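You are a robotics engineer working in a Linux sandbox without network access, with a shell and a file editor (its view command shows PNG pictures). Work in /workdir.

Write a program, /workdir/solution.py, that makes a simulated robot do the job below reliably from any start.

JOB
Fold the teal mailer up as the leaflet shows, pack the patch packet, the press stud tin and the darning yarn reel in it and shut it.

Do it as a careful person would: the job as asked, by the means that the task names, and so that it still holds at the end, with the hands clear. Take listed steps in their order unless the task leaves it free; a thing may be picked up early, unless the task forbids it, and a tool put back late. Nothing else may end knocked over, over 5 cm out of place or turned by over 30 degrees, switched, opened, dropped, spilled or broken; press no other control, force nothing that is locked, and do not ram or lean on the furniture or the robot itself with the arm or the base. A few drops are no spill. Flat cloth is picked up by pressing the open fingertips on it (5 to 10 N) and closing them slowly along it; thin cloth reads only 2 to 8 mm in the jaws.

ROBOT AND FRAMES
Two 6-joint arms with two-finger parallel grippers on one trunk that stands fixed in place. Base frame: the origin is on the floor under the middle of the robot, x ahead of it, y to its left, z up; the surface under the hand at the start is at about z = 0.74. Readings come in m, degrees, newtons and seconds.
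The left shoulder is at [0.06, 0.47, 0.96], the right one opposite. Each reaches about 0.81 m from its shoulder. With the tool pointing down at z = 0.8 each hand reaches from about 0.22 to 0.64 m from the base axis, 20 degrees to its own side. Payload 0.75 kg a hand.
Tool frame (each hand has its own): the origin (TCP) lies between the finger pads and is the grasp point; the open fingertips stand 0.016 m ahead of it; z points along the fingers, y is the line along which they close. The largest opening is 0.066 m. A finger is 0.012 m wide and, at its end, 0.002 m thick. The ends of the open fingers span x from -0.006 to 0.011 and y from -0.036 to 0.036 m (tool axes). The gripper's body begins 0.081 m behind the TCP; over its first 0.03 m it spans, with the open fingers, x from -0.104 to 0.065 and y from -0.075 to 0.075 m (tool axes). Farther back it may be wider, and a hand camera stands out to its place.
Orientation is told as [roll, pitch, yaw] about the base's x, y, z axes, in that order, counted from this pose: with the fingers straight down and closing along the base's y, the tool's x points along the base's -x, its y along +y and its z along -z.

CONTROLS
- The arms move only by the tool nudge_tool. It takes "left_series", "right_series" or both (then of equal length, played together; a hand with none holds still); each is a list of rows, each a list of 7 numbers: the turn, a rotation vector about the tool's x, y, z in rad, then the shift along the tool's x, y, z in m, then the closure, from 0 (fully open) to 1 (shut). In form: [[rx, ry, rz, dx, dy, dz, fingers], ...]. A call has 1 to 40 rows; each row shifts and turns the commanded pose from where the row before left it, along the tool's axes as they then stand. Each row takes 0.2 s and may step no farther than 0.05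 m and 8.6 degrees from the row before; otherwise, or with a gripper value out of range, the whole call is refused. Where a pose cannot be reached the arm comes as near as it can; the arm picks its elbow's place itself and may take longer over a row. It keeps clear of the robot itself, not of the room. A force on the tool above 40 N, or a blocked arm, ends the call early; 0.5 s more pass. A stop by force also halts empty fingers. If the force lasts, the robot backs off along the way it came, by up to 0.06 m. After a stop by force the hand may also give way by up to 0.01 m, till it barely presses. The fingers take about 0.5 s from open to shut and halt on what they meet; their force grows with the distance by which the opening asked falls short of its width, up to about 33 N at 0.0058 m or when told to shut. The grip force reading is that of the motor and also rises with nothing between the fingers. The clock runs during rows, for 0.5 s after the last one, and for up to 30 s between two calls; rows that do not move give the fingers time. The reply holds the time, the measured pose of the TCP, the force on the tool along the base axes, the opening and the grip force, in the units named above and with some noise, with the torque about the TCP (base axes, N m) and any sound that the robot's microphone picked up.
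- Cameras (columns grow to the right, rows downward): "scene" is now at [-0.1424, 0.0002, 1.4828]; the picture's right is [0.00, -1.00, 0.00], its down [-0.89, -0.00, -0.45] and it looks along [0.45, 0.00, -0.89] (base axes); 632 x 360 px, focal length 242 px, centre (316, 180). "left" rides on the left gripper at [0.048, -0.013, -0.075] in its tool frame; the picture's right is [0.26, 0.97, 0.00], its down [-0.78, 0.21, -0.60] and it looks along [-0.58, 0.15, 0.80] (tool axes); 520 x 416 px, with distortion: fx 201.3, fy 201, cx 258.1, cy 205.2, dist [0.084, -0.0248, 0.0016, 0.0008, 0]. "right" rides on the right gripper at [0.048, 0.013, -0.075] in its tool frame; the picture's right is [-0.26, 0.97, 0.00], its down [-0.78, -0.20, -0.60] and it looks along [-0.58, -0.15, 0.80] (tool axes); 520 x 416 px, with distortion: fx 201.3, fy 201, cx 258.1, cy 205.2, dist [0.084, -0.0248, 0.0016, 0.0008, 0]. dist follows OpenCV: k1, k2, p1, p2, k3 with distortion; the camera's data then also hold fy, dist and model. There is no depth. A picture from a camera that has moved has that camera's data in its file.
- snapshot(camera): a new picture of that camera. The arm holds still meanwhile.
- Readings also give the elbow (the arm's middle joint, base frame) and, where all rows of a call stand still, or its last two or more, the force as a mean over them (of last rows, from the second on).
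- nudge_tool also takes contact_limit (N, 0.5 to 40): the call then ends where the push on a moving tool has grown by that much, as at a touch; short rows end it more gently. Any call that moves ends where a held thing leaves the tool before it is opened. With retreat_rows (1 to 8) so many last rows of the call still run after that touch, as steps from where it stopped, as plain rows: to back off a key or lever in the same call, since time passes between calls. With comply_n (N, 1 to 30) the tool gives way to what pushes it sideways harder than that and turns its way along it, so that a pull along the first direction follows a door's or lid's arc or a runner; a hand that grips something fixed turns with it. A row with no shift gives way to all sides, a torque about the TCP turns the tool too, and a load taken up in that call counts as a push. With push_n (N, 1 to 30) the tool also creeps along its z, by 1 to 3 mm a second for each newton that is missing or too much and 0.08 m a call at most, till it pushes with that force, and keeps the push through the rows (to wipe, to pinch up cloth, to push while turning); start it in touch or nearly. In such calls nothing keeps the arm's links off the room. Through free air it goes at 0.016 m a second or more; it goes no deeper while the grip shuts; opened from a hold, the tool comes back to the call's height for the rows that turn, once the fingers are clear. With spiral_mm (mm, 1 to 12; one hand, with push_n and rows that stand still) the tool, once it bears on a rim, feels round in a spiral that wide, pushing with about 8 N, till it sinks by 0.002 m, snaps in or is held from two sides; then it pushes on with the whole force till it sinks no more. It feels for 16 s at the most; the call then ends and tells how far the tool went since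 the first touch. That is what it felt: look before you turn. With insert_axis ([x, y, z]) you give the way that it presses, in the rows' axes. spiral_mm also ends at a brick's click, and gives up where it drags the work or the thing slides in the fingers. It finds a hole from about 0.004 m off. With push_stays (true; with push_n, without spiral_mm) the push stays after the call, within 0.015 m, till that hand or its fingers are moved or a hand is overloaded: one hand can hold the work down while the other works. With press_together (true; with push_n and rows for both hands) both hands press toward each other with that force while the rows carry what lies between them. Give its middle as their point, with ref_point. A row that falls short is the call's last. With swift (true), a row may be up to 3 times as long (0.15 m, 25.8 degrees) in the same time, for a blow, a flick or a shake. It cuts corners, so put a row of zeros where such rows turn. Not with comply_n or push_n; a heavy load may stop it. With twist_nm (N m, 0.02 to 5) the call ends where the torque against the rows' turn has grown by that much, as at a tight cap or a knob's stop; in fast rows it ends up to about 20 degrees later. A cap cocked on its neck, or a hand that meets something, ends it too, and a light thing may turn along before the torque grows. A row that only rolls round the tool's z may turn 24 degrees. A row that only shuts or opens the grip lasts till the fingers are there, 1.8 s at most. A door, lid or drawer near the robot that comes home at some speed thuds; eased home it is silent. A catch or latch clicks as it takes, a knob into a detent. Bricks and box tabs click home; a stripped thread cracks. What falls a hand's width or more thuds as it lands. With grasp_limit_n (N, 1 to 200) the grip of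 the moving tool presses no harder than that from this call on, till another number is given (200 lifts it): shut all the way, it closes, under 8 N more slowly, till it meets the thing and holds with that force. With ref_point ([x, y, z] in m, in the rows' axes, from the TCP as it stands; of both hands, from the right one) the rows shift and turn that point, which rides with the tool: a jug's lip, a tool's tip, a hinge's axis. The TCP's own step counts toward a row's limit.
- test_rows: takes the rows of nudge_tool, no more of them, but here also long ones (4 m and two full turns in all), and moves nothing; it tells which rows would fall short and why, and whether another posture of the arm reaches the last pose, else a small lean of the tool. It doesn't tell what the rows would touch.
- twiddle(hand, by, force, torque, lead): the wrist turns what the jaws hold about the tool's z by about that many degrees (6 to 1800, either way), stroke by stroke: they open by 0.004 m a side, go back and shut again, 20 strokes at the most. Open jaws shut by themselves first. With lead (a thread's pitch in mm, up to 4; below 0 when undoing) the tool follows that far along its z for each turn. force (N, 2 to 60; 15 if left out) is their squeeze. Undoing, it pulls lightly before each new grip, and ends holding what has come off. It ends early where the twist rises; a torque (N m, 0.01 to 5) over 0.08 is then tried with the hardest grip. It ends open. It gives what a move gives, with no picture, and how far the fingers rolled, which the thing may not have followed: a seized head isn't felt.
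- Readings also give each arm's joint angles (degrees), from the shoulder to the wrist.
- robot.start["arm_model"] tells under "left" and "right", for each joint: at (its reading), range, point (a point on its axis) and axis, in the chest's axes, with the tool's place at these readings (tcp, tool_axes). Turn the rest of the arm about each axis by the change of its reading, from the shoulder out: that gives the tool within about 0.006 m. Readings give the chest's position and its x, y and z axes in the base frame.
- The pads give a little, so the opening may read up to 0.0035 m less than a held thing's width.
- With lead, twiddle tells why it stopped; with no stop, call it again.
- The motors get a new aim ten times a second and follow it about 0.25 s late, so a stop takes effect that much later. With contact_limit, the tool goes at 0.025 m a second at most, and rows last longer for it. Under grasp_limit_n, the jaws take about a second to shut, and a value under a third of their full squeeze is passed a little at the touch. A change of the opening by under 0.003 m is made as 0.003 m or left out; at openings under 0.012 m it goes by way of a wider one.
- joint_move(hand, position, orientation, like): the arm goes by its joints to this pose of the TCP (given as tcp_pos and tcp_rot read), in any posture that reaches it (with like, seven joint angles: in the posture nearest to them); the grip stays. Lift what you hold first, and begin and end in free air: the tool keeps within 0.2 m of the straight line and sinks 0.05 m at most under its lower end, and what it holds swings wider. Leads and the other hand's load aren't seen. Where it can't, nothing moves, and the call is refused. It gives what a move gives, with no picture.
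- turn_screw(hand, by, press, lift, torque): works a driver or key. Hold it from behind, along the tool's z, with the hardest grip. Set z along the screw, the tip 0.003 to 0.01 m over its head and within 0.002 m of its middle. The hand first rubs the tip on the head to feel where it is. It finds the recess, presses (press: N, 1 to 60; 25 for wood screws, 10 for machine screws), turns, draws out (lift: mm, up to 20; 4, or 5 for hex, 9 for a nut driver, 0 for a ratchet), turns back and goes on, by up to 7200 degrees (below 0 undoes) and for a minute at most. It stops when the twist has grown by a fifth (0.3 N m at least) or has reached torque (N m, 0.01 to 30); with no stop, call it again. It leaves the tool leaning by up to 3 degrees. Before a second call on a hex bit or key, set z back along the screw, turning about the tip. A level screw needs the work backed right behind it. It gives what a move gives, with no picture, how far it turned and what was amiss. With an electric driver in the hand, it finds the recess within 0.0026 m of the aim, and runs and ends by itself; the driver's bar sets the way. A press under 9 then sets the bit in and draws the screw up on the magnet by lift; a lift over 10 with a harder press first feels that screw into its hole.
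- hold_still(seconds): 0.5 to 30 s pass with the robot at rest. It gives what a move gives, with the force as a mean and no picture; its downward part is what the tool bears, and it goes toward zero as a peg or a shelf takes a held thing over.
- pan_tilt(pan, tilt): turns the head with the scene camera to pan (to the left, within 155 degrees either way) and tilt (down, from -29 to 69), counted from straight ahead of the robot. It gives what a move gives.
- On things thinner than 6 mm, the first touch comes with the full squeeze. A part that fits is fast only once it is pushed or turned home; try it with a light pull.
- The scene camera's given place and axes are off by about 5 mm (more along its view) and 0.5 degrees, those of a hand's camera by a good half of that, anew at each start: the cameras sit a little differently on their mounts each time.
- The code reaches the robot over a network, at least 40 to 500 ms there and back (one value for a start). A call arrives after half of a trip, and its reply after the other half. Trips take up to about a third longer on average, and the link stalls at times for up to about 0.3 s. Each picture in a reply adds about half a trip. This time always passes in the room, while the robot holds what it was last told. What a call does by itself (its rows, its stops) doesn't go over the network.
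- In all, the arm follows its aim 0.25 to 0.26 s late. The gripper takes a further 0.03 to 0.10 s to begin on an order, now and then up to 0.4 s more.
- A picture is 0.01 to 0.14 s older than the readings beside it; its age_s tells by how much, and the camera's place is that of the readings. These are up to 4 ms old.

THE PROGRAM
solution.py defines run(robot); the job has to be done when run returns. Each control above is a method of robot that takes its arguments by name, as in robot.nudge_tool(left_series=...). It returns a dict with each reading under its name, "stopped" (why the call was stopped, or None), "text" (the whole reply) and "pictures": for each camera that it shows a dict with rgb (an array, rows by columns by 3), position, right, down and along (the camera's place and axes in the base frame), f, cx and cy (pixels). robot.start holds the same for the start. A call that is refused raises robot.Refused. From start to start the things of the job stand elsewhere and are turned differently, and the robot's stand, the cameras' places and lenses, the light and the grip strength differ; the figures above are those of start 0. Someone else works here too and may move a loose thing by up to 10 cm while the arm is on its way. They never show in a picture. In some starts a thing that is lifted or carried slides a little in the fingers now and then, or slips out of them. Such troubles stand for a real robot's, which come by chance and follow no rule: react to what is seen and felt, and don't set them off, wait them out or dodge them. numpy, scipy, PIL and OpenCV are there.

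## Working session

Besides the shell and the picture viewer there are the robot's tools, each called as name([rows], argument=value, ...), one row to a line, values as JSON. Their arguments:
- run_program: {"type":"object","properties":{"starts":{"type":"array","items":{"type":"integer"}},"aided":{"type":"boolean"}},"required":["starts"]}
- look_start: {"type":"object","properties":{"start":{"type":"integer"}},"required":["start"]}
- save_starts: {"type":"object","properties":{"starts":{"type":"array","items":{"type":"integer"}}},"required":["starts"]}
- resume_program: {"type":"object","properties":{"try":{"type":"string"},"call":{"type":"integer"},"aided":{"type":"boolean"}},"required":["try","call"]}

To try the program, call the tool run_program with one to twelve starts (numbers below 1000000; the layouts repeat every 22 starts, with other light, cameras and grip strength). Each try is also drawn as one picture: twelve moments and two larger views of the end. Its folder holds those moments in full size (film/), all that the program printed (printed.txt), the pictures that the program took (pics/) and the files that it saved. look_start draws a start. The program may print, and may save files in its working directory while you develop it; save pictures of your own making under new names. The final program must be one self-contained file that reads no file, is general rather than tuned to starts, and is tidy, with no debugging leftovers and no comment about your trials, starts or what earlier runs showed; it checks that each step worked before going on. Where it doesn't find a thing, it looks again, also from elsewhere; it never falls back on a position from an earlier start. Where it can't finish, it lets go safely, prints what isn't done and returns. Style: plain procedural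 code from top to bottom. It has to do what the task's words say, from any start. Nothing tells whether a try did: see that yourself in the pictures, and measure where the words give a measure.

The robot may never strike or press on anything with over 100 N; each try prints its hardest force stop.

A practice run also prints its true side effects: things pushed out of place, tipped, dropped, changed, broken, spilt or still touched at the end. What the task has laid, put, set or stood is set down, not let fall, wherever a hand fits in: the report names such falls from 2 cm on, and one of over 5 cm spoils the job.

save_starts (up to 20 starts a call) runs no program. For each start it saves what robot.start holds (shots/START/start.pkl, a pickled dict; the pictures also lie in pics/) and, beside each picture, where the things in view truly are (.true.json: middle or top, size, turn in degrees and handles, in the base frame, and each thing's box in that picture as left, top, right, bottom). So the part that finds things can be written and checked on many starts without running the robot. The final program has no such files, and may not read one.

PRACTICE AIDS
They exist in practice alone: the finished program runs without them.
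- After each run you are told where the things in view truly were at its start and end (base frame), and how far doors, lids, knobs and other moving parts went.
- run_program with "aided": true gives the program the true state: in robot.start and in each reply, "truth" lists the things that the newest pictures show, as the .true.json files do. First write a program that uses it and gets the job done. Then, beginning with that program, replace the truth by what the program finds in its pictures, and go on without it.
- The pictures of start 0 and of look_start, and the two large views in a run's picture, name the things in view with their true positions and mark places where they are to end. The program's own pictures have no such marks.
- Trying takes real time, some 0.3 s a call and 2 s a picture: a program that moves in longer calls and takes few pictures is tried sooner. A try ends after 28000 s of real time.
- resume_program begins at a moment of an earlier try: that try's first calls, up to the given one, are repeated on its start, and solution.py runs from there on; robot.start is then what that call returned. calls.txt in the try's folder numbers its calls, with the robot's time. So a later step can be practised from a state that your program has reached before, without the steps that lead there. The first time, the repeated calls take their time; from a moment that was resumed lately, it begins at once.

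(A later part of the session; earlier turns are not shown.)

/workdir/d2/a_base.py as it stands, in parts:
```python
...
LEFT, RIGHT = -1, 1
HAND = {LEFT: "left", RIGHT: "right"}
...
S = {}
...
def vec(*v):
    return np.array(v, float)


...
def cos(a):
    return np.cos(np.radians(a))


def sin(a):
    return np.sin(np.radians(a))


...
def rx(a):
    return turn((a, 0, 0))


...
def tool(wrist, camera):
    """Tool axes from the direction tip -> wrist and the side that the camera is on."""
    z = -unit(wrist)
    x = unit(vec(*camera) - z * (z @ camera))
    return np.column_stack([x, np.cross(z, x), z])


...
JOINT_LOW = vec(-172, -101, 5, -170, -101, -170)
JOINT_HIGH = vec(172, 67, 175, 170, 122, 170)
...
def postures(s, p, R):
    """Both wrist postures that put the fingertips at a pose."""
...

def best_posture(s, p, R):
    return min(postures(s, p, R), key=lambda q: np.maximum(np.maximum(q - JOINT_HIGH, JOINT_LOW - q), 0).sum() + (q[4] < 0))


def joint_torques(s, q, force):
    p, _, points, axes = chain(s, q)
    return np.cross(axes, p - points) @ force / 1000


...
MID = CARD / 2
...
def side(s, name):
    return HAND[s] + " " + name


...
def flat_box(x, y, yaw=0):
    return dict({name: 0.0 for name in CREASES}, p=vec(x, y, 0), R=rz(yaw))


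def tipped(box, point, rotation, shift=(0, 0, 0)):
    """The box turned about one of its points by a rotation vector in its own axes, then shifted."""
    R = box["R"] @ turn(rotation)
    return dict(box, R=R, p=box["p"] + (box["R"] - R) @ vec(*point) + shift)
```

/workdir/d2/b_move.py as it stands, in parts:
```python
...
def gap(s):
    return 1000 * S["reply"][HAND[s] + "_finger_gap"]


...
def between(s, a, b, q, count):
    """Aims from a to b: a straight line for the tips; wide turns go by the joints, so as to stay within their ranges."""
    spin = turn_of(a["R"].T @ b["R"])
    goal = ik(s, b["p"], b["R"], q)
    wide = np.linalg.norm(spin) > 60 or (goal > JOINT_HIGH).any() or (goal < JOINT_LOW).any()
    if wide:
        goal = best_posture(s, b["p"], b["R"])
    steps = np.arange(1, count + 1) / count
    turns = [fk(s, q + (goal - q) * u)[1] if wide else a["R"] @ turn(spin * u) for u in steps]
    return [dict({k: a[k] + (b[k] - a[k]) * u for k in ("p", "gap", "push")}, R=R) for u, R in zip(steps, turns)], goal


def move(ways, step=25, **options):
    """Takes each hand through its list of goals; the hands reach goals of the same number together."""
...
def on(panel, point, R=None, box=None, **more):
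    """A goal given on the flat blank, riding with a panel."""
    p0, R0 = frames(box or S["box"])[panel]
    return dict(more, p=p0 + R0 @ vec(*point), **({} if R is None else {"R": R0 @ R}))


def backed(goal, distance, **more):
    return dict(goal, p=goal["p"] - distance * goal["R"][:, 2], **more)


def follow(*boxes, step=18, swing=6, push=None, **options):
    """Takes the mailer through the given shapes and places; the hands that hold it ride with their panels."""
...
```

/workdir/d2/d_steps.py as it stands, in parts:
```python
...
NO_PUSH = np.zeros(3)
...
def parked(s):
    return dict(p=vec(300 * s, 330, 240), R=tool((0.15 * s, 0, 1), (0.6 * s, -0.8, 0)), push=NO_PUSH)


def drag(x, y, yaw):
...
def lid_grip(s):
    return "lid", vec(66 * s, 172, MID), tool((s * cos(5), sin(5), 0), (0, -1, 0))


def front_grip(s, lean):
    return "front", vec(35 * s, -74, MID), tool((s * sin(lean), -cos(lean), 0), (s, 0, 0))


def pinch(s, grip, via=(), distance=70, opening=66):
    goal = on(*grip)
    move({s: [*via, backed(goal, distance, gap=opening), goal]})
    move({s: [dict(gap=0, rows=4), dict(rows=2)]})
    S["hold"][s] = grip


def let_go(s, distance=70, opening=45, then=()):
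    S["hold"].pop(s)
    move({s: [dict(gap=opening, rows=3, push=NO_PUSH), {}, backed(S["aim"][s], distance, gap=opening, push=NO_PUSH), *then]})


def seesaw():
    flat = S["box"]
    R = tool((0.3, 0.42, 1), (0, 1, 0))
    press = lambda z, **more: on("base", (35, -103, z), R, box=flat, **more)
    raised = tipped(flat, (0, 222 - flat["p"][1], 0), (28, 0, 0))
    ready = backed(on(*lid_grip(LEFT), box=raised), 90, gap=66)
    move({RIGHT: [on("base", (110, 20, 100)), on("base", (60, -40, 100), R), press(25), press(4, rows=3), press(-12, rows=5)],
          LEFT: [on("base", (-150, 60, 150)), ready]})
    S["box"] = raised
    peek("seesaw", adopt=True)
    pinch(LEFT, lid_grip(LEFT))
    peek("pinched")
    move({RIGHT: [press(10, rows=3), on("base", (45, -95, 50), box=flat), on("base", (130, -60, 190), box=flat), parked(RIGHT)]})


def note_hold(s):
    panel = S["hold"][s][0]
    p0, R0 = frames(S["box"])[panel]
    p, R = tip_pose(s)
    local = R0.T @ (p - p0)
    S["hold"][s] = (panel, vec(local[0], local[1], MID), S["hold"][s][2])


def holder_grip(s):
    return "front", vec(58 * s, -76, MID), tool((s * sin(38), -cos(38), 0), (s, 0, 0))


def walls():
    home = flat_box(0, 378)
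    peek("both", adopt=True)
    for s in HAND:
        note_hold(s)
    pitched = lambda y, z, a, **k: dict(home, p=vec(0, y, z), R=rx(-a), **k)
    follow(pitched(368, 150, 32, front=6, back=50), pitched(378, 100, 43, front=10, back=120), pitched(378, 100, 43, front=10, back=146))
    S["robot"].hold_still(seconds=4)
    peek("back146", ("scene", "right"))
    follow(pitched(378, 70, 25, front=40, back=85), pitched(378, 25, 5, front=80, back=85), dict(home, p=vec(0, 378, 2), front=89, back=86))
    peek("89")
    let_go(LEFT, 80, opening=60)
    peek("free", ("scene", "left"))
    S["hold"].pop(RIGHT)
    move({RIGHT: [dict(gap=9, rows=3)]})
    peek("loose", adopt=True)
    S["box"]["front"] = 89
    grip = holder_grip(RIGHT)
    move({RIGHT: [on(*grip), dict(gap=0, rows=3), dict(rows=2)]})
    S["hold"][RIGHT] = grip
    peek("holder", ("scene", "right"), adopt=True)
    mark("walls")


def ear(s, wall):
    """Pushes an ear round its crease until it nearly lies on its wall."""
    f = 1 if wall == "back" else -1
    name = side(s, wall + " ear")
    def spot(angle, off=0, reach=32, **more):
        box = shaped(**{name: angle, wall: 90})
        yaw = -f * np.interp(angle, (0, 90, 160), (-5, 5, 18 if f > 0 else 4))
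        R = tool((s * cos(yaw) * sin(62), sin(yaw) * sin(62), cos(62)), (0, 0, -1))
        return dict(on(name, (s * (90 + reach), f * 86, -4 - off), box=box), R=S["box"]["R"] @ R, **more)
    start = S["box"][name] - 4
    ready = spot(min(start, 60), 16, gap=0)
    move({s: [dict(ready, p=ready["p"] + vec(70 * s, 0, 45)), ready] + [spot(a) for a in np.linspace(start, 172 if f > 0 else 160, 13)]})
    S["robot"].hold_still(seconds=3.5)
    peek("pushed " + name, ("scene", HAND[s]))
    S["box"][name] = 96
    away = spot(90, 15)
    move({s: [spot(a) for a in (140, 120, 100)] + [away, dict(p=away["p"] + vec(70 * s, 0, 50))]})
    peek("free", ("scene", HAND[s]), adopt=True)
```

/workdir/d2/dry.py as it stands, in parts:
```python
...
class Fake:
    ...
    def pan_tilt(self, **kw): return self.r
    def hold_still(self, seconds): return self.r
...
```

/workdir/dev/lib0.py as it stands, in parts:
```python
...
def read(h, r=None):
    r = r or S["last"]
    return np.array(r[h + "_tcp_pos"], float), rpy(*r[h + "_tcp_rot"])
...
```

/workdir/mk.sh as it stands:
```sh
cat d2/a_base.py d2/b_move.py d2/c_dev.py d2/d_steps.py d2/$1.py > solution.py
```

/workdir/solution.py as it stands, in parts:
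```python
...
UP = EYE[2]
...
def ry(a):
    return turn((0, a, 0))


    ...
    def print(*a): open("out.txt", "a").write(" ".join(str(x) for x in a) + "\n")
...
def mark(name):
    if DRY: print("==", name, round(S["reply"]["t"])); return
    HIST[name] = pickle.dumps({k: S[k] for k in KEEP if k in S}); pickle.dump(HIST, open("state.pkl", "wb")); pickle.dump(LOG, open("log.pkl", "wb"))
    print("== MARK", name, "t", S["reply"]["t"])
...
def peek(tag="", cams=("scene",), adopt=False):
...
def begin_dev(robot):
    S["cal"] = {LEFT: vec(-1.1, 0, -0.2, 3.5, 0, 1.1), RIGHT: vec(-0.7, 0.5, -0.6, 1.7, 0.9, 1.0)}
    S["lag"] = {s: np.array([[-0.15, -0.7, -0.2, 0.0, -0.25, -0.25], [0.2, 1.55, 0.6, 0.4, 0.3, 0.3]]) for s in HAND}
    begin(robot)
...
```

```bash
cd /workdir
python3 - <<'E'
s=open('d2/b_move.py').read()
s=s.replace('''    wide = np.linalg.norm(spin) > 60 or (goal > JOINT_HIGH).any() or (goal < JOINT_LOW).any()
    if wide:
        goal = best_posture(s, b["p"], b["R"])
''','''    wide = "wrist" in b
    if wide:
        goal = postures(s, b["p"], b["R"])[b["wrist"] < 0]
''')
s=s.replace('''wide turns go by the joints, so as to stay within their ranges."""''','''where b names a wrist posture, the turn goes by the joints."""''')
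open('d2/b_move.py','w').write(s)
s=open('d2/a_base.py').read()
a=s.index("def best_posture"); b=s.index("def joint_torques"); open('d2/a_base.py','w').write(s[:a]+s[b:])
s=open('d2/d_steps.py').read()
s=s.replace("(0.6 * s, -0.8, 0)), push=NO_PUSH)","(0.6 * s, -0.8, 0)), push=NO_PUSH, wrist=1)")
s=s.replace('vec(66 * s, 172, MID), tool((s * cos(5), sin(5), 0), (0, -1, 0))','vec(64 * s, 148, MID), tool((s * cos(18), sin(18), 0), (0, -1, 0))')
s=s.replace('on("base", (60, -40, 100), R)','on("base", (60, -40, 100), R, wrist=1)').replace('90, gap=66)','90, gap=66, wrist=1)')
a=s.index("def front_grip"); b=s.index("def pinch"); s=s[:a]+s[b:]
a=s.index("def walls"); b=s.index("def ear(")
s=s[:a]+'''def walls():
    home = flat_box(0, 378)
    pitched = lambda y, z, a, x=0, **k: dict(home, p=vec(x, y, z), R=rx(-a), **k)
    follow(tipped(home, (0, -110, 0), (22, 0, 0), (-10, -70, 34)), pitched(335, 140, 0, -30), pitched(345, 200, 25, -30))
    peek("shown", ("scene", "left"), adopt=True)
    note_hold(LEFT)
    grip = holder_grip(RIGHT)
    pinch(RIGHT, grip, via=[dict(backed(on(*grip), 70), p=vec(170, 250, 320), wrist=-1)])
    peek("both", ("scene", "right"), adopt=True)
    for s in HAND:
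        note_hold(s)
    mark("both")
    follow(pitched(360, 160, 32, -20, front=6, back=50), pitched(378, 110, 43, front=10, back=120), pitched(378, 110, 43, front=10, back=154))
    peek("back", ("scene",))
    S["reply"] = S["robot"].hold_still(seconds=5)
    peek("back", ("scene", "right"))
    follow(pitched(378, 80, 25, front=40, back=90), pitched(378, 25, 5, front=80, back=88), dict(home, p=vec(0, 378, 5), front=89, back=88))
    peek("89", adopt=True)
    for s in HAND:
        note_hold(s)
    follow(dict(home, front=89, back=88), push={RIGHT: (0, 0, -3)})
    peek("down")
    let_go(LEFT, 80, opening=60)
    peek("free", ("scene", "left"), adopt=True)
    mark("walls")


def finger(point, R, opening, other, **more):
    """A goal that puts one fingertip at a point of the mailer, with the second finger toward the side given."""
    half = R[:, 1] * np.sign(R[:, 1] @ other) * opening / 2
    return on("base", vec(*point) + half, R, gap=opening, **more)


def ear(s, wall):
    """Pushes an ear round its crease with one finger and squeezes it toward its wall."""
    f = 1 if wall == "back" else -1
    name = side(s, wall + " ear")
    R = tool((s * sin(62), -0.06, cos(62)), (0, 0, -1))
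    at = lambda x, y, opening, **more: finger((s * x, f * y, 33), R, opening, (0, f, 0), **more)
    ready = at(124, 72, 0)
    move({s: [dict(ready, p=ready["p"] + vec(70 * s, 0, 45), wrist=1), ready, at(124, 56, 0), at(120, 38, 0), at(108, 26, 10), at(92, 20, 30),
              at(75, 22, 40), at(62, 30, 32), at(58, 42, 15, rows=2)]})
    S["reply"] = S["robot"].hold_still(seconds=3.5)
    peek("pushed " + name, ("scene", HAND[s]))
    S["box"][name] = 96
    move({s: [at(60, 25, 40), at(80, 15, 50), at(105, 15, 50), dict(p=at(105, 15, 50)["p"] + vec(85 * s, 0, 45))]})
    peek("free", ("scene", HAND[s]), adopt=True)


def side_wall(s):
    """Lifts a side panel, curls it over the ears and squeezes its tabs into their slots."""
    level = dict(S["box"])
    rolled = dict(tipped(level, (-93.3 * s, 0, 0), (0, -14 * s, 0)), **{side(-s, "outer"): 14})
    lean = lambda a: tool((s * sin(a), -0.25 * np.interp(a, (0, 55), (1, 0.3)), cos(a)), (0, 1, 0))
    at = lambda x, z, a, opening, **more: dict(finger((s * x, -5, z), lean(a), opening, (s, 0, 0), **more))
    ready, under = at(250, 50, 55, 0, wrist=1), at(185, 38, 55, 0)
    arc = [at(165, 62, 48, 0), at(135, 80, 35, 0), at(100, 87, 20, 20), at(66, 76, 5, 44), at(56, 60, 0, 44), at(56, 40, 0, 43), at(57, 24, 0, 42), at(72, 20, 0, 26), at(83, 20, 0, 14)]
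    shut = at(86.5, 20, 0, 7, rows=3)
    move({s: [dict(ready, p=ready["p"] + vec(0, 0, 60))]})
    follow(rolled)
    move({s: [ready, under]})
    peek("under", ("scene", HAND[s]))
    follow(level, push={-s: (0, 0, -3)})
    for i, goal in enumerate(arc):
        move({s: [goal]}, step=12)
        peek("arc%d" % i, ("scene", HAND[s]) if i in (3, 6) else ("scene",))
    move({s: [shut, dict(rows=3)]})
    peek("shut", ("scene", HAND[s]))
    print("gap", gap(s))
    S["box"].update({side(s, n): 90 for n in ("outer", "top", "inner")})
    move({s: [dict(gap=30, rows=3), backed(S["aim"][s], 70, gap=30)]})
    peek("free", ("scene", HAND[s]), adopt=True)
'''
open('d2/d_steps.py','w').write(s)
E
cat > d2/r5.py <<'E'
def run(robot):
    begin_dev(robot)
    S["box"] = flat_box(22, 371, -2)
    move({s: [parked(s)] for s in HAND})
    robot.pan_tilt(pan=0, tilt=52)
    peek("start", adopt=True)
    drag(0, 295, 0); peek("drag", adopt=True)
    drag(0, 290, 1); peek("drag", adopt=True)
    seesaw()
    mark("lid")
    walls()
    ear(LEFT, "back")
    ear(LEFT, "front")
    mark("ears")
    side_wall(LEFT)
    mark("left")
E
sh mk.sh r5; python3 d2/dry.py solution.py | tail -n +7
```

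```text
  f55-93 seesaw:433 Rfing=-5(front@38) Rtable=24 Rplat=3
  f98-103 pinch:418 Lfing=0(Lwing@3)
  f104-135 seesaw:439 Rbody=6(cam/base@0) Rplat=3
== lid 36
  f136-147 walls:457 boxz=-3(front) Lfing=0(Lwing@0) Ljoint=6(q1=60@11)
  f148-181 pinch:417 Rjump=-25(@21) Rjoint=-162(q5=-332@25) Rq4=8
  f182-187 pinch:418 Rfing=0(Rfe@3) Rjoint=-129(q5=-298@0)
== both 49
  f188-211 walls:466 Lbody=2(cam/Linner@23) Lfing=0(Lwing@11) Ljoint=3(q5=-167@23) Rfing=0(Rfe@14) Rjoint=-128(q5=-298@0) Rq4=7
  f212-226 walls:470 Lbody=7(cam/Linner@0) Lfing=0(Lwing@0) Rfing=0(Rfe@6) Rjump=-10(@5) Rjoint=-106(q5=-276@0) Rq4=2
  f227-227 walls:474 Lfing=0(Lwing@0) Rfing=0(Rfe@0)
== walls 62
  f236-250 ear:494 Lbody=6(rail/Lwing@14) Lfing=-7(Lbe@10) Ltable=17
  f251-257 ear:499 Lbody=8(rail/Lwing@0) Lfing=-5(Lbe@0) Ltable=17
  f258-274 ear:494 Lbody=10(cam/Linner@11) Lfing=-5(Lfe@12) Ltable=17 Ljoint=0(q5=-169@8)
  f275-281 ear:499 Lbody=11(cam/Linner@0) Lfing=-5(Lfe@0) Ltable=17 Ljoint=7(q5=-163@2)
== ears 74
  f318-320 side_wall:513 boxz=-7(Rbe) Rfing=0(Rfe@0)
  f321-326 side_wall:514 Lfing=4(Linner@5)
  f327-329 side_wall:516 boxz=-4(Rbe) Rfing=0(Rfe@1)
  f333-335 side_wall:518 Ljoint=6(q5=164@2)
  f336-338 side_wall:518 Ljoint=-49(q5=219@2)
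  f339-341 side_wall:518 Lbody=17(cam/lid@2) Ljoint=-72(q5=241@2)
  f342-343 side_wall:518 Lbody=17(cam/lid@0) Ljoint=-76(q5=245@1)
  f344-345 side_wall:518 Lbody=17(cam/Lwing@0) Ljoint=-76(q5=246@1)
  f346-347 side_wall:518 Lbody=17(cam/Lwing@0) Ljoint=-77(q5=247@1)
  f348-348 side_wall:518 Lbody=16(cam/lid@0) Ljoint=-77(q5=247@0)
  f349-349 side_wall:518 Lbody=16(cam/lid@0) Lfing=1(Lfe@0) Ljoint=-77(q5=247@0)
  f350-355 side_wall:520 Lbody=16(cam/lid@0) Lfing=-3(Lfe@2) Ljoint=-77(q5=247@0)
gap 7.0
  f356-361 side_wall:524 Lbody=16(cam/lid@0) Lfing=1(Lfe@0) Ljoint=-77(q5=247@0)
== left 102
```

```bash
cd /workdir; python3 - <<'E'
s=open('d2/d_steps.py').read()
s=s.replace('vec(64 * s, 148, MID), tool((s * cos(18), sin(18), 0)','vec(64 * s, 154, MID), tool((s * cos(20), sin(20), 0)')
s=s.replace('''def holder_grip(s):
    return "front", vec(58 * s, -76, MID), tool((s * sin(38), -cos(38), 0), (s, 0, 0))''','''def holder_grip(s, lean=38, x=58):
    return "front", vec(x * s, -76, MID), tool((s * sin(lean), -cos(lean), 0), (s, 0, 0))


def swap(s):
    """The free hand s takes the front wall and the other lets it go."""
    grip = holder_grip(s)
    pinch(s, grip, via=[dict(backed(on(*grip), 110), wrist=1)], distance=60, opening=36)
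    move({s: [dict(push=-3 * UP, rows=2)]})
    let_go(-s, 70, opening=30, then=[dict(p=on("base", (-200 * s, -60, 170))["p"])])
    peek("swapped", ("scene", HAND[s]), adopt=True)
    note_hold(s)''')
s=s.replace('grip = holder_grip(RIGHT)\n    pinch(RIGHT, grip, via=[dict(backed(on(*grip), 70), p=vec(170, 250, 320), wrist=-1)])','grip = holder_grip(RIGHT, 10, 68)\n    pinch(RIGHT, grip, via=[dict(backed(on(*grip), 70), p=vec(170, 250, 320), wrist=1)])')
s=s.replace('pitched(335, 140, 0, -30)','pitched(325, 145, 0, -30)')
s=s.replace('''    lean = lambda a: tool((s * sin(a), -0.25 * np.interp(a, (0, 55), (1, 0.3)), cos(a)), (0, 1, 0))
    at = lambda x, z, a, opening, **more: dict(finger((s * x, -5, z), lean(a), opening, (s, 0, 0), **more))''','''    def lean(a):
        forward = np.interp(a, (8, 40), (28, 0))
        return ry(s * a) @ rx(forward) @ tool((0, 0, 1), (0, -1, 0))
    at = lambda x, z, a, opening, **more: dict(finger((s * x, np.interp(z, (30, 80), (2, -12)), z), lean(a), opening, (s, 0, 0), **more))''')
s=s.replace('arc = [at(165, 62, 48, 0), at(135, 80, 35, 0), at(100, 87, 20, 20), at(66, 76, 5, 44)','arc = [at(165, 62, 48, 0), at(135, 80, 30, 0), at(100, 87, 10, 20), at(66, 76, 0, 44)')
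open('d2/d_steps.py','w').write(s)
s=open('d2/r5.py').read()
s=s.replace('''    mark("ears")
    side_wall(LEFT)
    mark("left")''','''    mark("lears")
    swap(LEFT)
    mark("swap")
    ear(RIGHT, "back")
    ear(RIGHT, "front")
    mark("ears")
    side_wall(RIGHT)
    mark("right")''')
open('d2/r5.py','w').write(s)
E
sh mk.sh r5; python3 d2/dry.py solution.py | tail -n +11
```

```text
  f136-147 walls:467 boxz=-3(front) Lfing=0(Lwing@10) Ljoint=4(q1=63@11)
  f171-176 pinch:418 Rfing=0(Rfe@3)
== both 47
  f177-200 walls:476 Lbody=5(cam/Linner@23) Lfing=0(Lwing@16) Ljoint=4(q1=63@0) Rfing=0(Rfe@11)
  f201-215 walls:480 Lbody=10(cam/Linner@0) Lfing=0(Lwing@6) Rfing=0(Rfe@6)
  f216-216 walls:484 Lfing=0(Lwing@0) Rfing=0(Rfe@0)
== walls 59
  f225-240 ear:504 Lbody=6(rail/Lwing@15) Lfing=-7(Lbe@11) Ltable=17
  f241-247 ear:509 Lbody=8(rail/Lwing@0) Lfing=-5(Lbe@0) Ltable=17
  f248-264 ear:504 Lbody=10(cam/Linner@11) Lfing=-5(Lfe@12) Ltable=17 Ljoint=0(q5=-169@8)
  f265-271 ear:509 Lbody=11(cam/Linner@0) Lfing=-5(Lfe@0) Ltable=17 Ljoint=7(q5=-163@2)
== lears 72
  f272-281 pinch:417 Lfing=-8(Lfe@9)
  f282-287 pinch:418 Lfing=-8(Lfe@3)
  f288-289 swap:458 Lfing=-8(Lfe@0)
  f290-302 let_go:424 Rfing=4(front@0)
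== swap 81
  f303-324 ear:504 Rbody=6(rail/Rwing@21) Rfing=-7(Rbe@17) Rtable=17
  f325-331 ear:509 Rbody=8(rail/Rwing@0) Rfing=-6(Rbe@0) Rtable=17
  f332-348 ear:504 Rbody=10(cam/Rinner@12) Rfing=-5(Rfe@12) Rtable=17 Rjoint=0(q5=-169@8)
  f349-355 ear:509 Rbody=11(cam/Rinner@0) Rfing=-5(Rfe@0) Rtable=17 Rjoint=7(q5=-163@2)
== ears 95
  f368-370 side_wall:525 Lfing=-8(Lfe@1)
  f377-379 side_wall:528 Lfing=-8(Lfe@0)
  f383-385 side_wall:530 Rjump=2(@2)
  f386-389 side_wall:530 Rjump=-3(@1)
  f396-397 side_wall:530 Rbody=18(bump/lid@1)
  f398-398 side_wall:530 Rbody=17(bump/Rwing@0)
  f399-399 side_wall:530 Rbody=17(bump/Rwing@0) Rfing=1(Rfe@0)
  f400-405 side_wall:532 Rbody=17(bump/Rwing@0) Rfing=-3(Rfe@2)
gap 7.0
  f406-411 side_wall:536 Rbody=17(bump/Rwing@0) Rfing=1(Rfe@0)
== right 118
```

```bash
cd /workdir && ls && wc -l d2/*.py
```

```text
d2
dev
mk.sh
o.sh
pics
runs
sh.py
shots
solution.py
start0
tr.py
v
  185 d2/a_base.py
  142 d2/b_move.py
   60 d2/c_dev.py
  150 d2/d_steps.py
   91 d2/dry.py
    9 d2/q.py
   11 d2/r1.py
   29 d2/r2.py
   16 d2/r3.py
    6 d2/r4.py
   21 d2/r5.py
    9 d2/t1.py
  729 total
```

```bash
cd /workdir && cat d2/a_base.py d2/b_move.py
```

```text
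import cv2
import numpy as np
from scipy.optimize import least_squares
from scipy.spatial.transform import Rotation

# All lengths are in mm and all angles in degrees, in the table frame: X to the robot's right,
# Y ahead, Z up from the table top. A hand or a side is -1 (left) or +1 (right).
LEFT, RIGHT = -1, 1
HAND = {LEFT: "left", RIGHT: "right"}
TO_TABLE = np.array([[0.0, -1, 0], [1, 0, 0], [0, 0, 1]])
TABLE_Z = 740.0
EYE = np.eye(3)
UP = EYE[2]
S = {}


# ---------------------------------------------------------------- small geometry

def vec(*v):
    return np.array(v, float)


def unit(v):
    return np.asarray(v, float) / np.linalg.norm(v)


def cos(a):
    return np.cos(np.radians(a))


def sin(a):
    return np.sin(np.radians(a))


def wrap(a, period=360):
    return (a + period / 2) % period - period / 2


def turn(v):
    return cv2.Rodrigues(np.radians(np.asarray(v, float)))[0]


def turn_of(R):
    return np.degrees(Rotation.from_matrix(R).as_rotvec())


def rx(a):
    return turn((a, 0, 0))


def ry(a):
    return turn((0, a, 0))


def rz(a):
    return turn((0, 0, a))


def tool(wrist, camera):
    """Tool axes from the direction tip -> wrist and the side that the camera is on."""
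    z = -unit(wrist)
    x = unit(vec(*camera) - z * (z @ camera))
    return np.column_stack([x, np.cross(z, x), z])


def to_table(p):
    return TO_TABLE @ (1000 * np.asarray(p, float)) - TABLE_Z * UP


# ---------------------------------------------------------------- the arms

TIP = 16.0
WRIST = 216.0
UPPER_ARM = vec(59.5, 0, 300)
FOREARM = 300.0
JOINT_LOW = vec(-172, -101, 5, -170, -101, -170)
JOINT_HIGH = vec(172, 67, 175, 170, 122, 170)
JOINT_STIFFNESS = vec(100, 265, 227, 25, 70, 10)


def shoulder(s):
    return vec(470 * s, 60, 220)


def chain(s, q):
    """Fingertip pose, and the point and axis of each joint."""
    R1 = rz(90 + s * q[0]) @ ry(q[1])
    R2 = R1 @ ry(q[2])
    R3 = R2 @ rz(s * q[3])
    R = R3 @ ry(q[4]) @ rz(s * q[5])
    base = shoulder(s)
    elbow = base + R1 @ UPPER_ARM
    wrist = elbow + FOREARM * R2[:, 2]
    points = np.array([base, base, elbow, wrist, wrist, wrist])
    axes = np.array([s * UP, R1[:, 1], R1[:, 1], s * R2[:, 2], R3[:, 1], s * R[:, 2]])
    return wrist + WRIST * R[:, 2], R, points, axes


def fk(s, q):
    return chain(s, q)[:2]


def postures(s, p, R):
    """Both wrist postures that put the fingertips at a pose."""
    w = p - WRIST * R[:, 2] - shoulder(s)
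    upper = np.linalg.norm(UPPER_ARM)
    kink = np.degrees(np.arctan2(UPPER_ARM[0], UPPER_ARM[2]))
    e = np.arccos(np.clip((w @ w - upper ** 2 - FOREARM ** 2) / (2 * upper * FOREARM), -1, 1))
    lean = np.arctan2(np.hypot(w[0], w[1]), w[2]) - np.arctan2(FOREARM * np.sin(e), upper + FOREARM * np.cos(e))
    heading = np.degrees(np.arctan2(-w[0], w[1]))
    q1, q2 = np.degrees(lean) - kink, np.degrees(e) + kink
    M = (rz(90 + heading) @ ry(q1 + q2)).T @ R
    a, b, c = np.degrees([np.arctan2(M[1, 2], M[0, 2]), np.arccos(np.clip(M[2, 2], -1, 1)), np.arctan2(M[2, 1], -M[2, 0])])
    return [vec(s * heading, q1, q2, s * a, b, s * c), vec(s * heading, q1, q2, wrap(s * a + 180), -b, wrap(s * c + 180))]


def ik(s, p, R, near):
    """The joints for a pose that follow on from those given."""
    return min((near + wrap(q - near) for q in postures(s, p, R)), key=lambda q: abs(q - near).sum())


def joint_torques(s, q, force):
    p, _, points, axes = chain(s, q)
    return np.cross(axes, p - points) @ force / 1000


# ---------------------------------------------------------------- the mailer

CARD = 2.8
MID = CARD / 2


def make_panels():
    """Name -> parent, a point on the crease, its axis and the outline, all on the flat blank."""
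    panels = {
        "base": (None, None, None, [(-93.3, -54), (93.3, -54), (93.3, 54), (-93.3, 54)]),
        "front": ("base", (0, -54), (-1, 0), [(-90, -111.5), (-10.5, -111.5), (-7, -104), (0, -101), (7, -104),
                                              (10.5, -111.5), (90, -111.5), (90, -54), (-90, -54)]),
        "back": ("base", (0, 54), (1, 0), [(-90, 54), (90, 54), (90, 111.8), (-90, 111.8)]),
        "lid": ("back", (0, 111.8), (1, 0), [(-82.5, 111.8), (82.5, 111.8), (82.5, 216.4), (-82.5, 216.4)]),
        "tuck": ("lid", (0, 216.4), (1, 0), [(-76.5, 216.4), (76.5, 216.4), (76.5, 250), (72.5, 260), (66, 265.5), (57, 268),
                                             (-57, 268), (-66, 265.5), (-72.5, 260), (-76.5, 250)]),
    }
    paired = [
        ("front ear", "front", [(90, -109.7), (113, -108.7), (137.3, -95), (137.3, -57.3), (90, -57.3)]),
        ("back ear", "back", [(90, 57.3), (137.3, 57.3), (137.3, 95), (113, 108.7), (90, 109.7)]),
        ("wing", "lid", [(82.5, 116), (99, 124), (107, 131), (116, 142), (128.5, 161), (128.5, 193), (82.5, 208)]),
        ("outer", "base", [(93.3, -55.5), (151.4, -55.5), (151.4, 55.5), (93.3, 55.5)]),
        ("top", "outer", [(151.4, -52), (158.1, -52), (158.1, 52), (151.4, 52)]),
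        ("inner", "top", [(158.1, -51.5), (213.5, -48.3), (213.5, 48.3), (158.1, 51.5)]),
    ]
    for name, parent, outline in paired:
        for s in (LEFT, RIGHT):
            mirrored = [(s * x, y) for x, y in outline][::s]
            panels[side(s, name)] = (parent if parent in panels else side(s, parent), (s * outline[0][0], 0), (0, -s), mirrored)
    return panels


def side(s, name):
    return HAND[s] + " " + name


PANELS = make_panels()
CREASES = list(PANELS)[1:]


def frames(box):
    """For each panel, the motion that takes it from the flat blank to where it is."""
    out = {"base": (box["p"], box["R"])}
    for name in CREASES:
        parent, point, axis, _ = PANELS[name]
        point, R = vec(*point, MID), turn(box[name] * vec(*axis, 0))
        p0, R0 = out[parent]
        out[name] = (p0 + R0 @ (point - R @ point), R0 @ R)
    return out


def flat_box(x, y, yaw=0):
    return dict({name: 0.0 for name in CREASES}, p=vec(x, y, 0), R=rz(yaw))


def tipped(box, point, rotation, shift=(0, 0, 0)):
    """The box turned about one of its points by a rotation vector in its own axes, then shifted."""
    R = box["R"] @ turn(rotation)
    return dict(box, R=R, p=box["p"] + (box["R"] - R) @ vec(*point) + shift)


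# ---------------------------------------------------------------- moving

def joints_read(s):
    return np.delete(np.array(S["reply"][HAND[s] + "_joint angles"], float), 2)


def pose_read(s):
    roll, pitch, yaw = S["reply"][HAND[s] + "_tcp_rot"]
    R = TO_TABLE @ rz(yaw) @ ry(pitch) @ rx(roll) @ np.diag([-1.0, 1, -1])
    return to_table(S["reply"][HAND[s] + "_tcp_pos"]) + TIP * R[:, 2], R


def motor_joints(s):
    return ik(s, *pose_read(s), joints_read(s))


def gap(s):
    return 1000 * S["reply"][HAND[s] + "_finger_gap"]


def tip_pose(s):
    q = motor_joints(s)
    return fk(s, q + joint_error(s, q))


def take_over(s):
    """Go on from where the hand is."""
    S["command"][s] = pose_read(s)
    q = motor_joints(s)
    S["joints"][s] = q + joint_error(s, q)
    S["aim"][s] = dict(S["aim"].get(s, dict(gap=min(gap(s), 66.0))), p=tip_pose(s)[0], R=tip_pose(s)[1], push=np.zeros(3))
    S["heading"][s] = np.full(6, 0.5)


def begin(robot):
    S.update(robot=robot, reply=robot.start, command={}, joints={}, aim={}, heading={}, hold={}, heard="")
    for s in HAND:
        take_over(s)


def row_to(s, aim):
    """The row that takes the true fingertips to an aim, allowing for the joints' error, friction and give."""
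    q = ik(s, aim["p"], aim["R"], S["joints"][s])
    S["heading"][s] = rising = np.clip(S["heading"][s] + (q - S["joints"][s]) / 0.15, 0, 1)
    S["joints"][s], S["aim"][s] = q, aim
    lag = rising * S["lag"][s][0] + (1 - rising) * S["lag"][s][1]
    give = np.degrees(joint_torques(s, q, aim["push"]) / JOINT_STIFFNESS)
    p, R = fk(s, q - joint_error(s, q) - lag + give)
    p0, R0 = S["command"][s]
    tcp = p0 - TIP * R0[:, 2]
    shift, spin = R0.T @ (p - TIP * R[:, 2] - tcp), turn_of(R0.T @ R)
    shift *= min(1, 49.5 / (np.linalg.norm(shift) + 1e-9))
    spin *= min(1, 8.5 / (np.linalg.norm(spin) + 1e-9))
    R = R0 @ turn(spin)
    S["command"][s] = (tcp + R0 @ shift + TIP * R[:, 2], R)
    return [float(v) for v in (*np.radians(spin), *(shift / 1000), np.clip(1 - aim["gap"] / 66, 0, 1))]


def play(tracks, **options):
    """Runs a list of aims for each hand, one aim a row. Tells whether all rows ran."""
    count = max(len(track) for track in tracks.values())
    for first in range(0, count, 40):
        series = {HAND[s] + "_series": [row_to(s, track[min(i, len(track) - 1)]) for i in range(first, min(first + 40, count))]
                  for s, track in tracks.items()}
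        S["reply"] = S["robot"].nudge_tool(**series, **options)
        S["heard"] += S["reply"]["text"]
        dev_after()
        if S["reply"]["stopped"]:
            for s in tracks:
                take_over(s)
            return False
    return True


def between(s, a, b, q, count):
    """Aims from a to b: a straight line for the tips; where b names a wrist posture, the turn goes by the joints."""
    spin = turn_of(a["R"].T @ b["R"])
    goal = ik(s, b["p"], b["R"], q)
    wide = "wrist" in b
    if wide:
        goal = postures(s, b["p"], b["R"])[b["wrist"] < 0]
    steps = np.arange(1, count + 1) / count
    turns = [fk(s, q + (goal - q) * u)[1] if wide else a["R"] @ turn(spin * u) for u in steps]
    return [dict({k: a[k] + (b[k] - a[k]) * u for k in ("p", "gap", "push")}, R=R) for u, R in zip(steps, turns)], goal


def move(ways, step=25, **options):
    """Takes each hand through its list of goals; the hands reach goals of the same number together."""
    tracks = {s: [] for s in ways}
    last = {s: (S["aim"][s], S["joints"][s]) for s in ways}
    for i in range(max(len(way) for way in ways.values())):
        goals = {s: dict(last[s][0], **(way[i] if i < len(way) else {})) for s, way in ways.items()}
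        count = 1
        for s, goal in goals.items():
            aim, q = last[s]
            probe = [aim] + between(s, aim, goal, q, 6)[0]
            swing = 6 * max(np.linalg.norm(turn_of(a["R"].T @ b["R"])) for a, b in zip(probe, probe[1:]))
            count = max(count, goal.pop("rows", 1), int(np.ceil(max(np.linalg.norm(goal["p"] - aim["p"]) / step, swing / 7.5))))
        for s, goal in goals.items():
            aims, q = between(s, last[s][0], goal, last[s][1], count)
            tracks[s] += aims
            last[s] = (aims[-1], q)
    dev_check(tracks, None)
    return play(tracks, **options)


def on(panel, point, R=None, box=None, **more):
    """A goal given on the flat blank, riding with a panel."""
    p0, R0 = frames(box or S["box"])[panel]
    return dict(more, p=p0 + R0 @ vec(*point), **({} if R is None else {"R": R0 @ R}))


def backed(goal, distance, **more):
    return dict(goal, p=goal["p"] - distance * goal["R"][:, 2], **more)


def follow(*boxes, step=18, swing=6, push=None, **options):
    """Takes the mailer through the given shapes and places; the hands that hold it ride with their panels."""
    tracks, shapes = {s: [] for s in S["hold"]}, []
    for b in boxes:
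        a = S["box"]
        spin = turn_of(a["R"].T @ b["R"])
        blend = lambda u: dict({k: a[k] + (b[k] - a[k]) * u for k in ["p"] + CREASES}, R=a["R"] @ turn(spin * u))
        count = 1
        for hold in S["hold"].values():
            probe = [on(*hold, box=blend(u)) for u in np.linspace(0, 1, 5)]
            for g, h in zip(probe, probe[1:]):
                count = max(count, 4 * np.linalg.norm(h["p"] - g["p"]) / step, 4 * np.linalg.norm(turn_of(g["R"].T @ h["R"])) / swing)
        count = int(np.ceil(count))
        for i in range(1, count + 1):
            shapes.append(blend(i / count))
            for s, hold in S["hold"].items():
                tracks[s].append(dict(S["aim"][s], **on(*hold, box=shapes[-1]), push=vec(*(push or {}).get(s, (0, 0, 0)))))
        S["box"] = b
    dev_check(tracks, shapes)
    return play(tracks, **options)


def shaped(**angles):
    return dict(S["box"], **angles)
```

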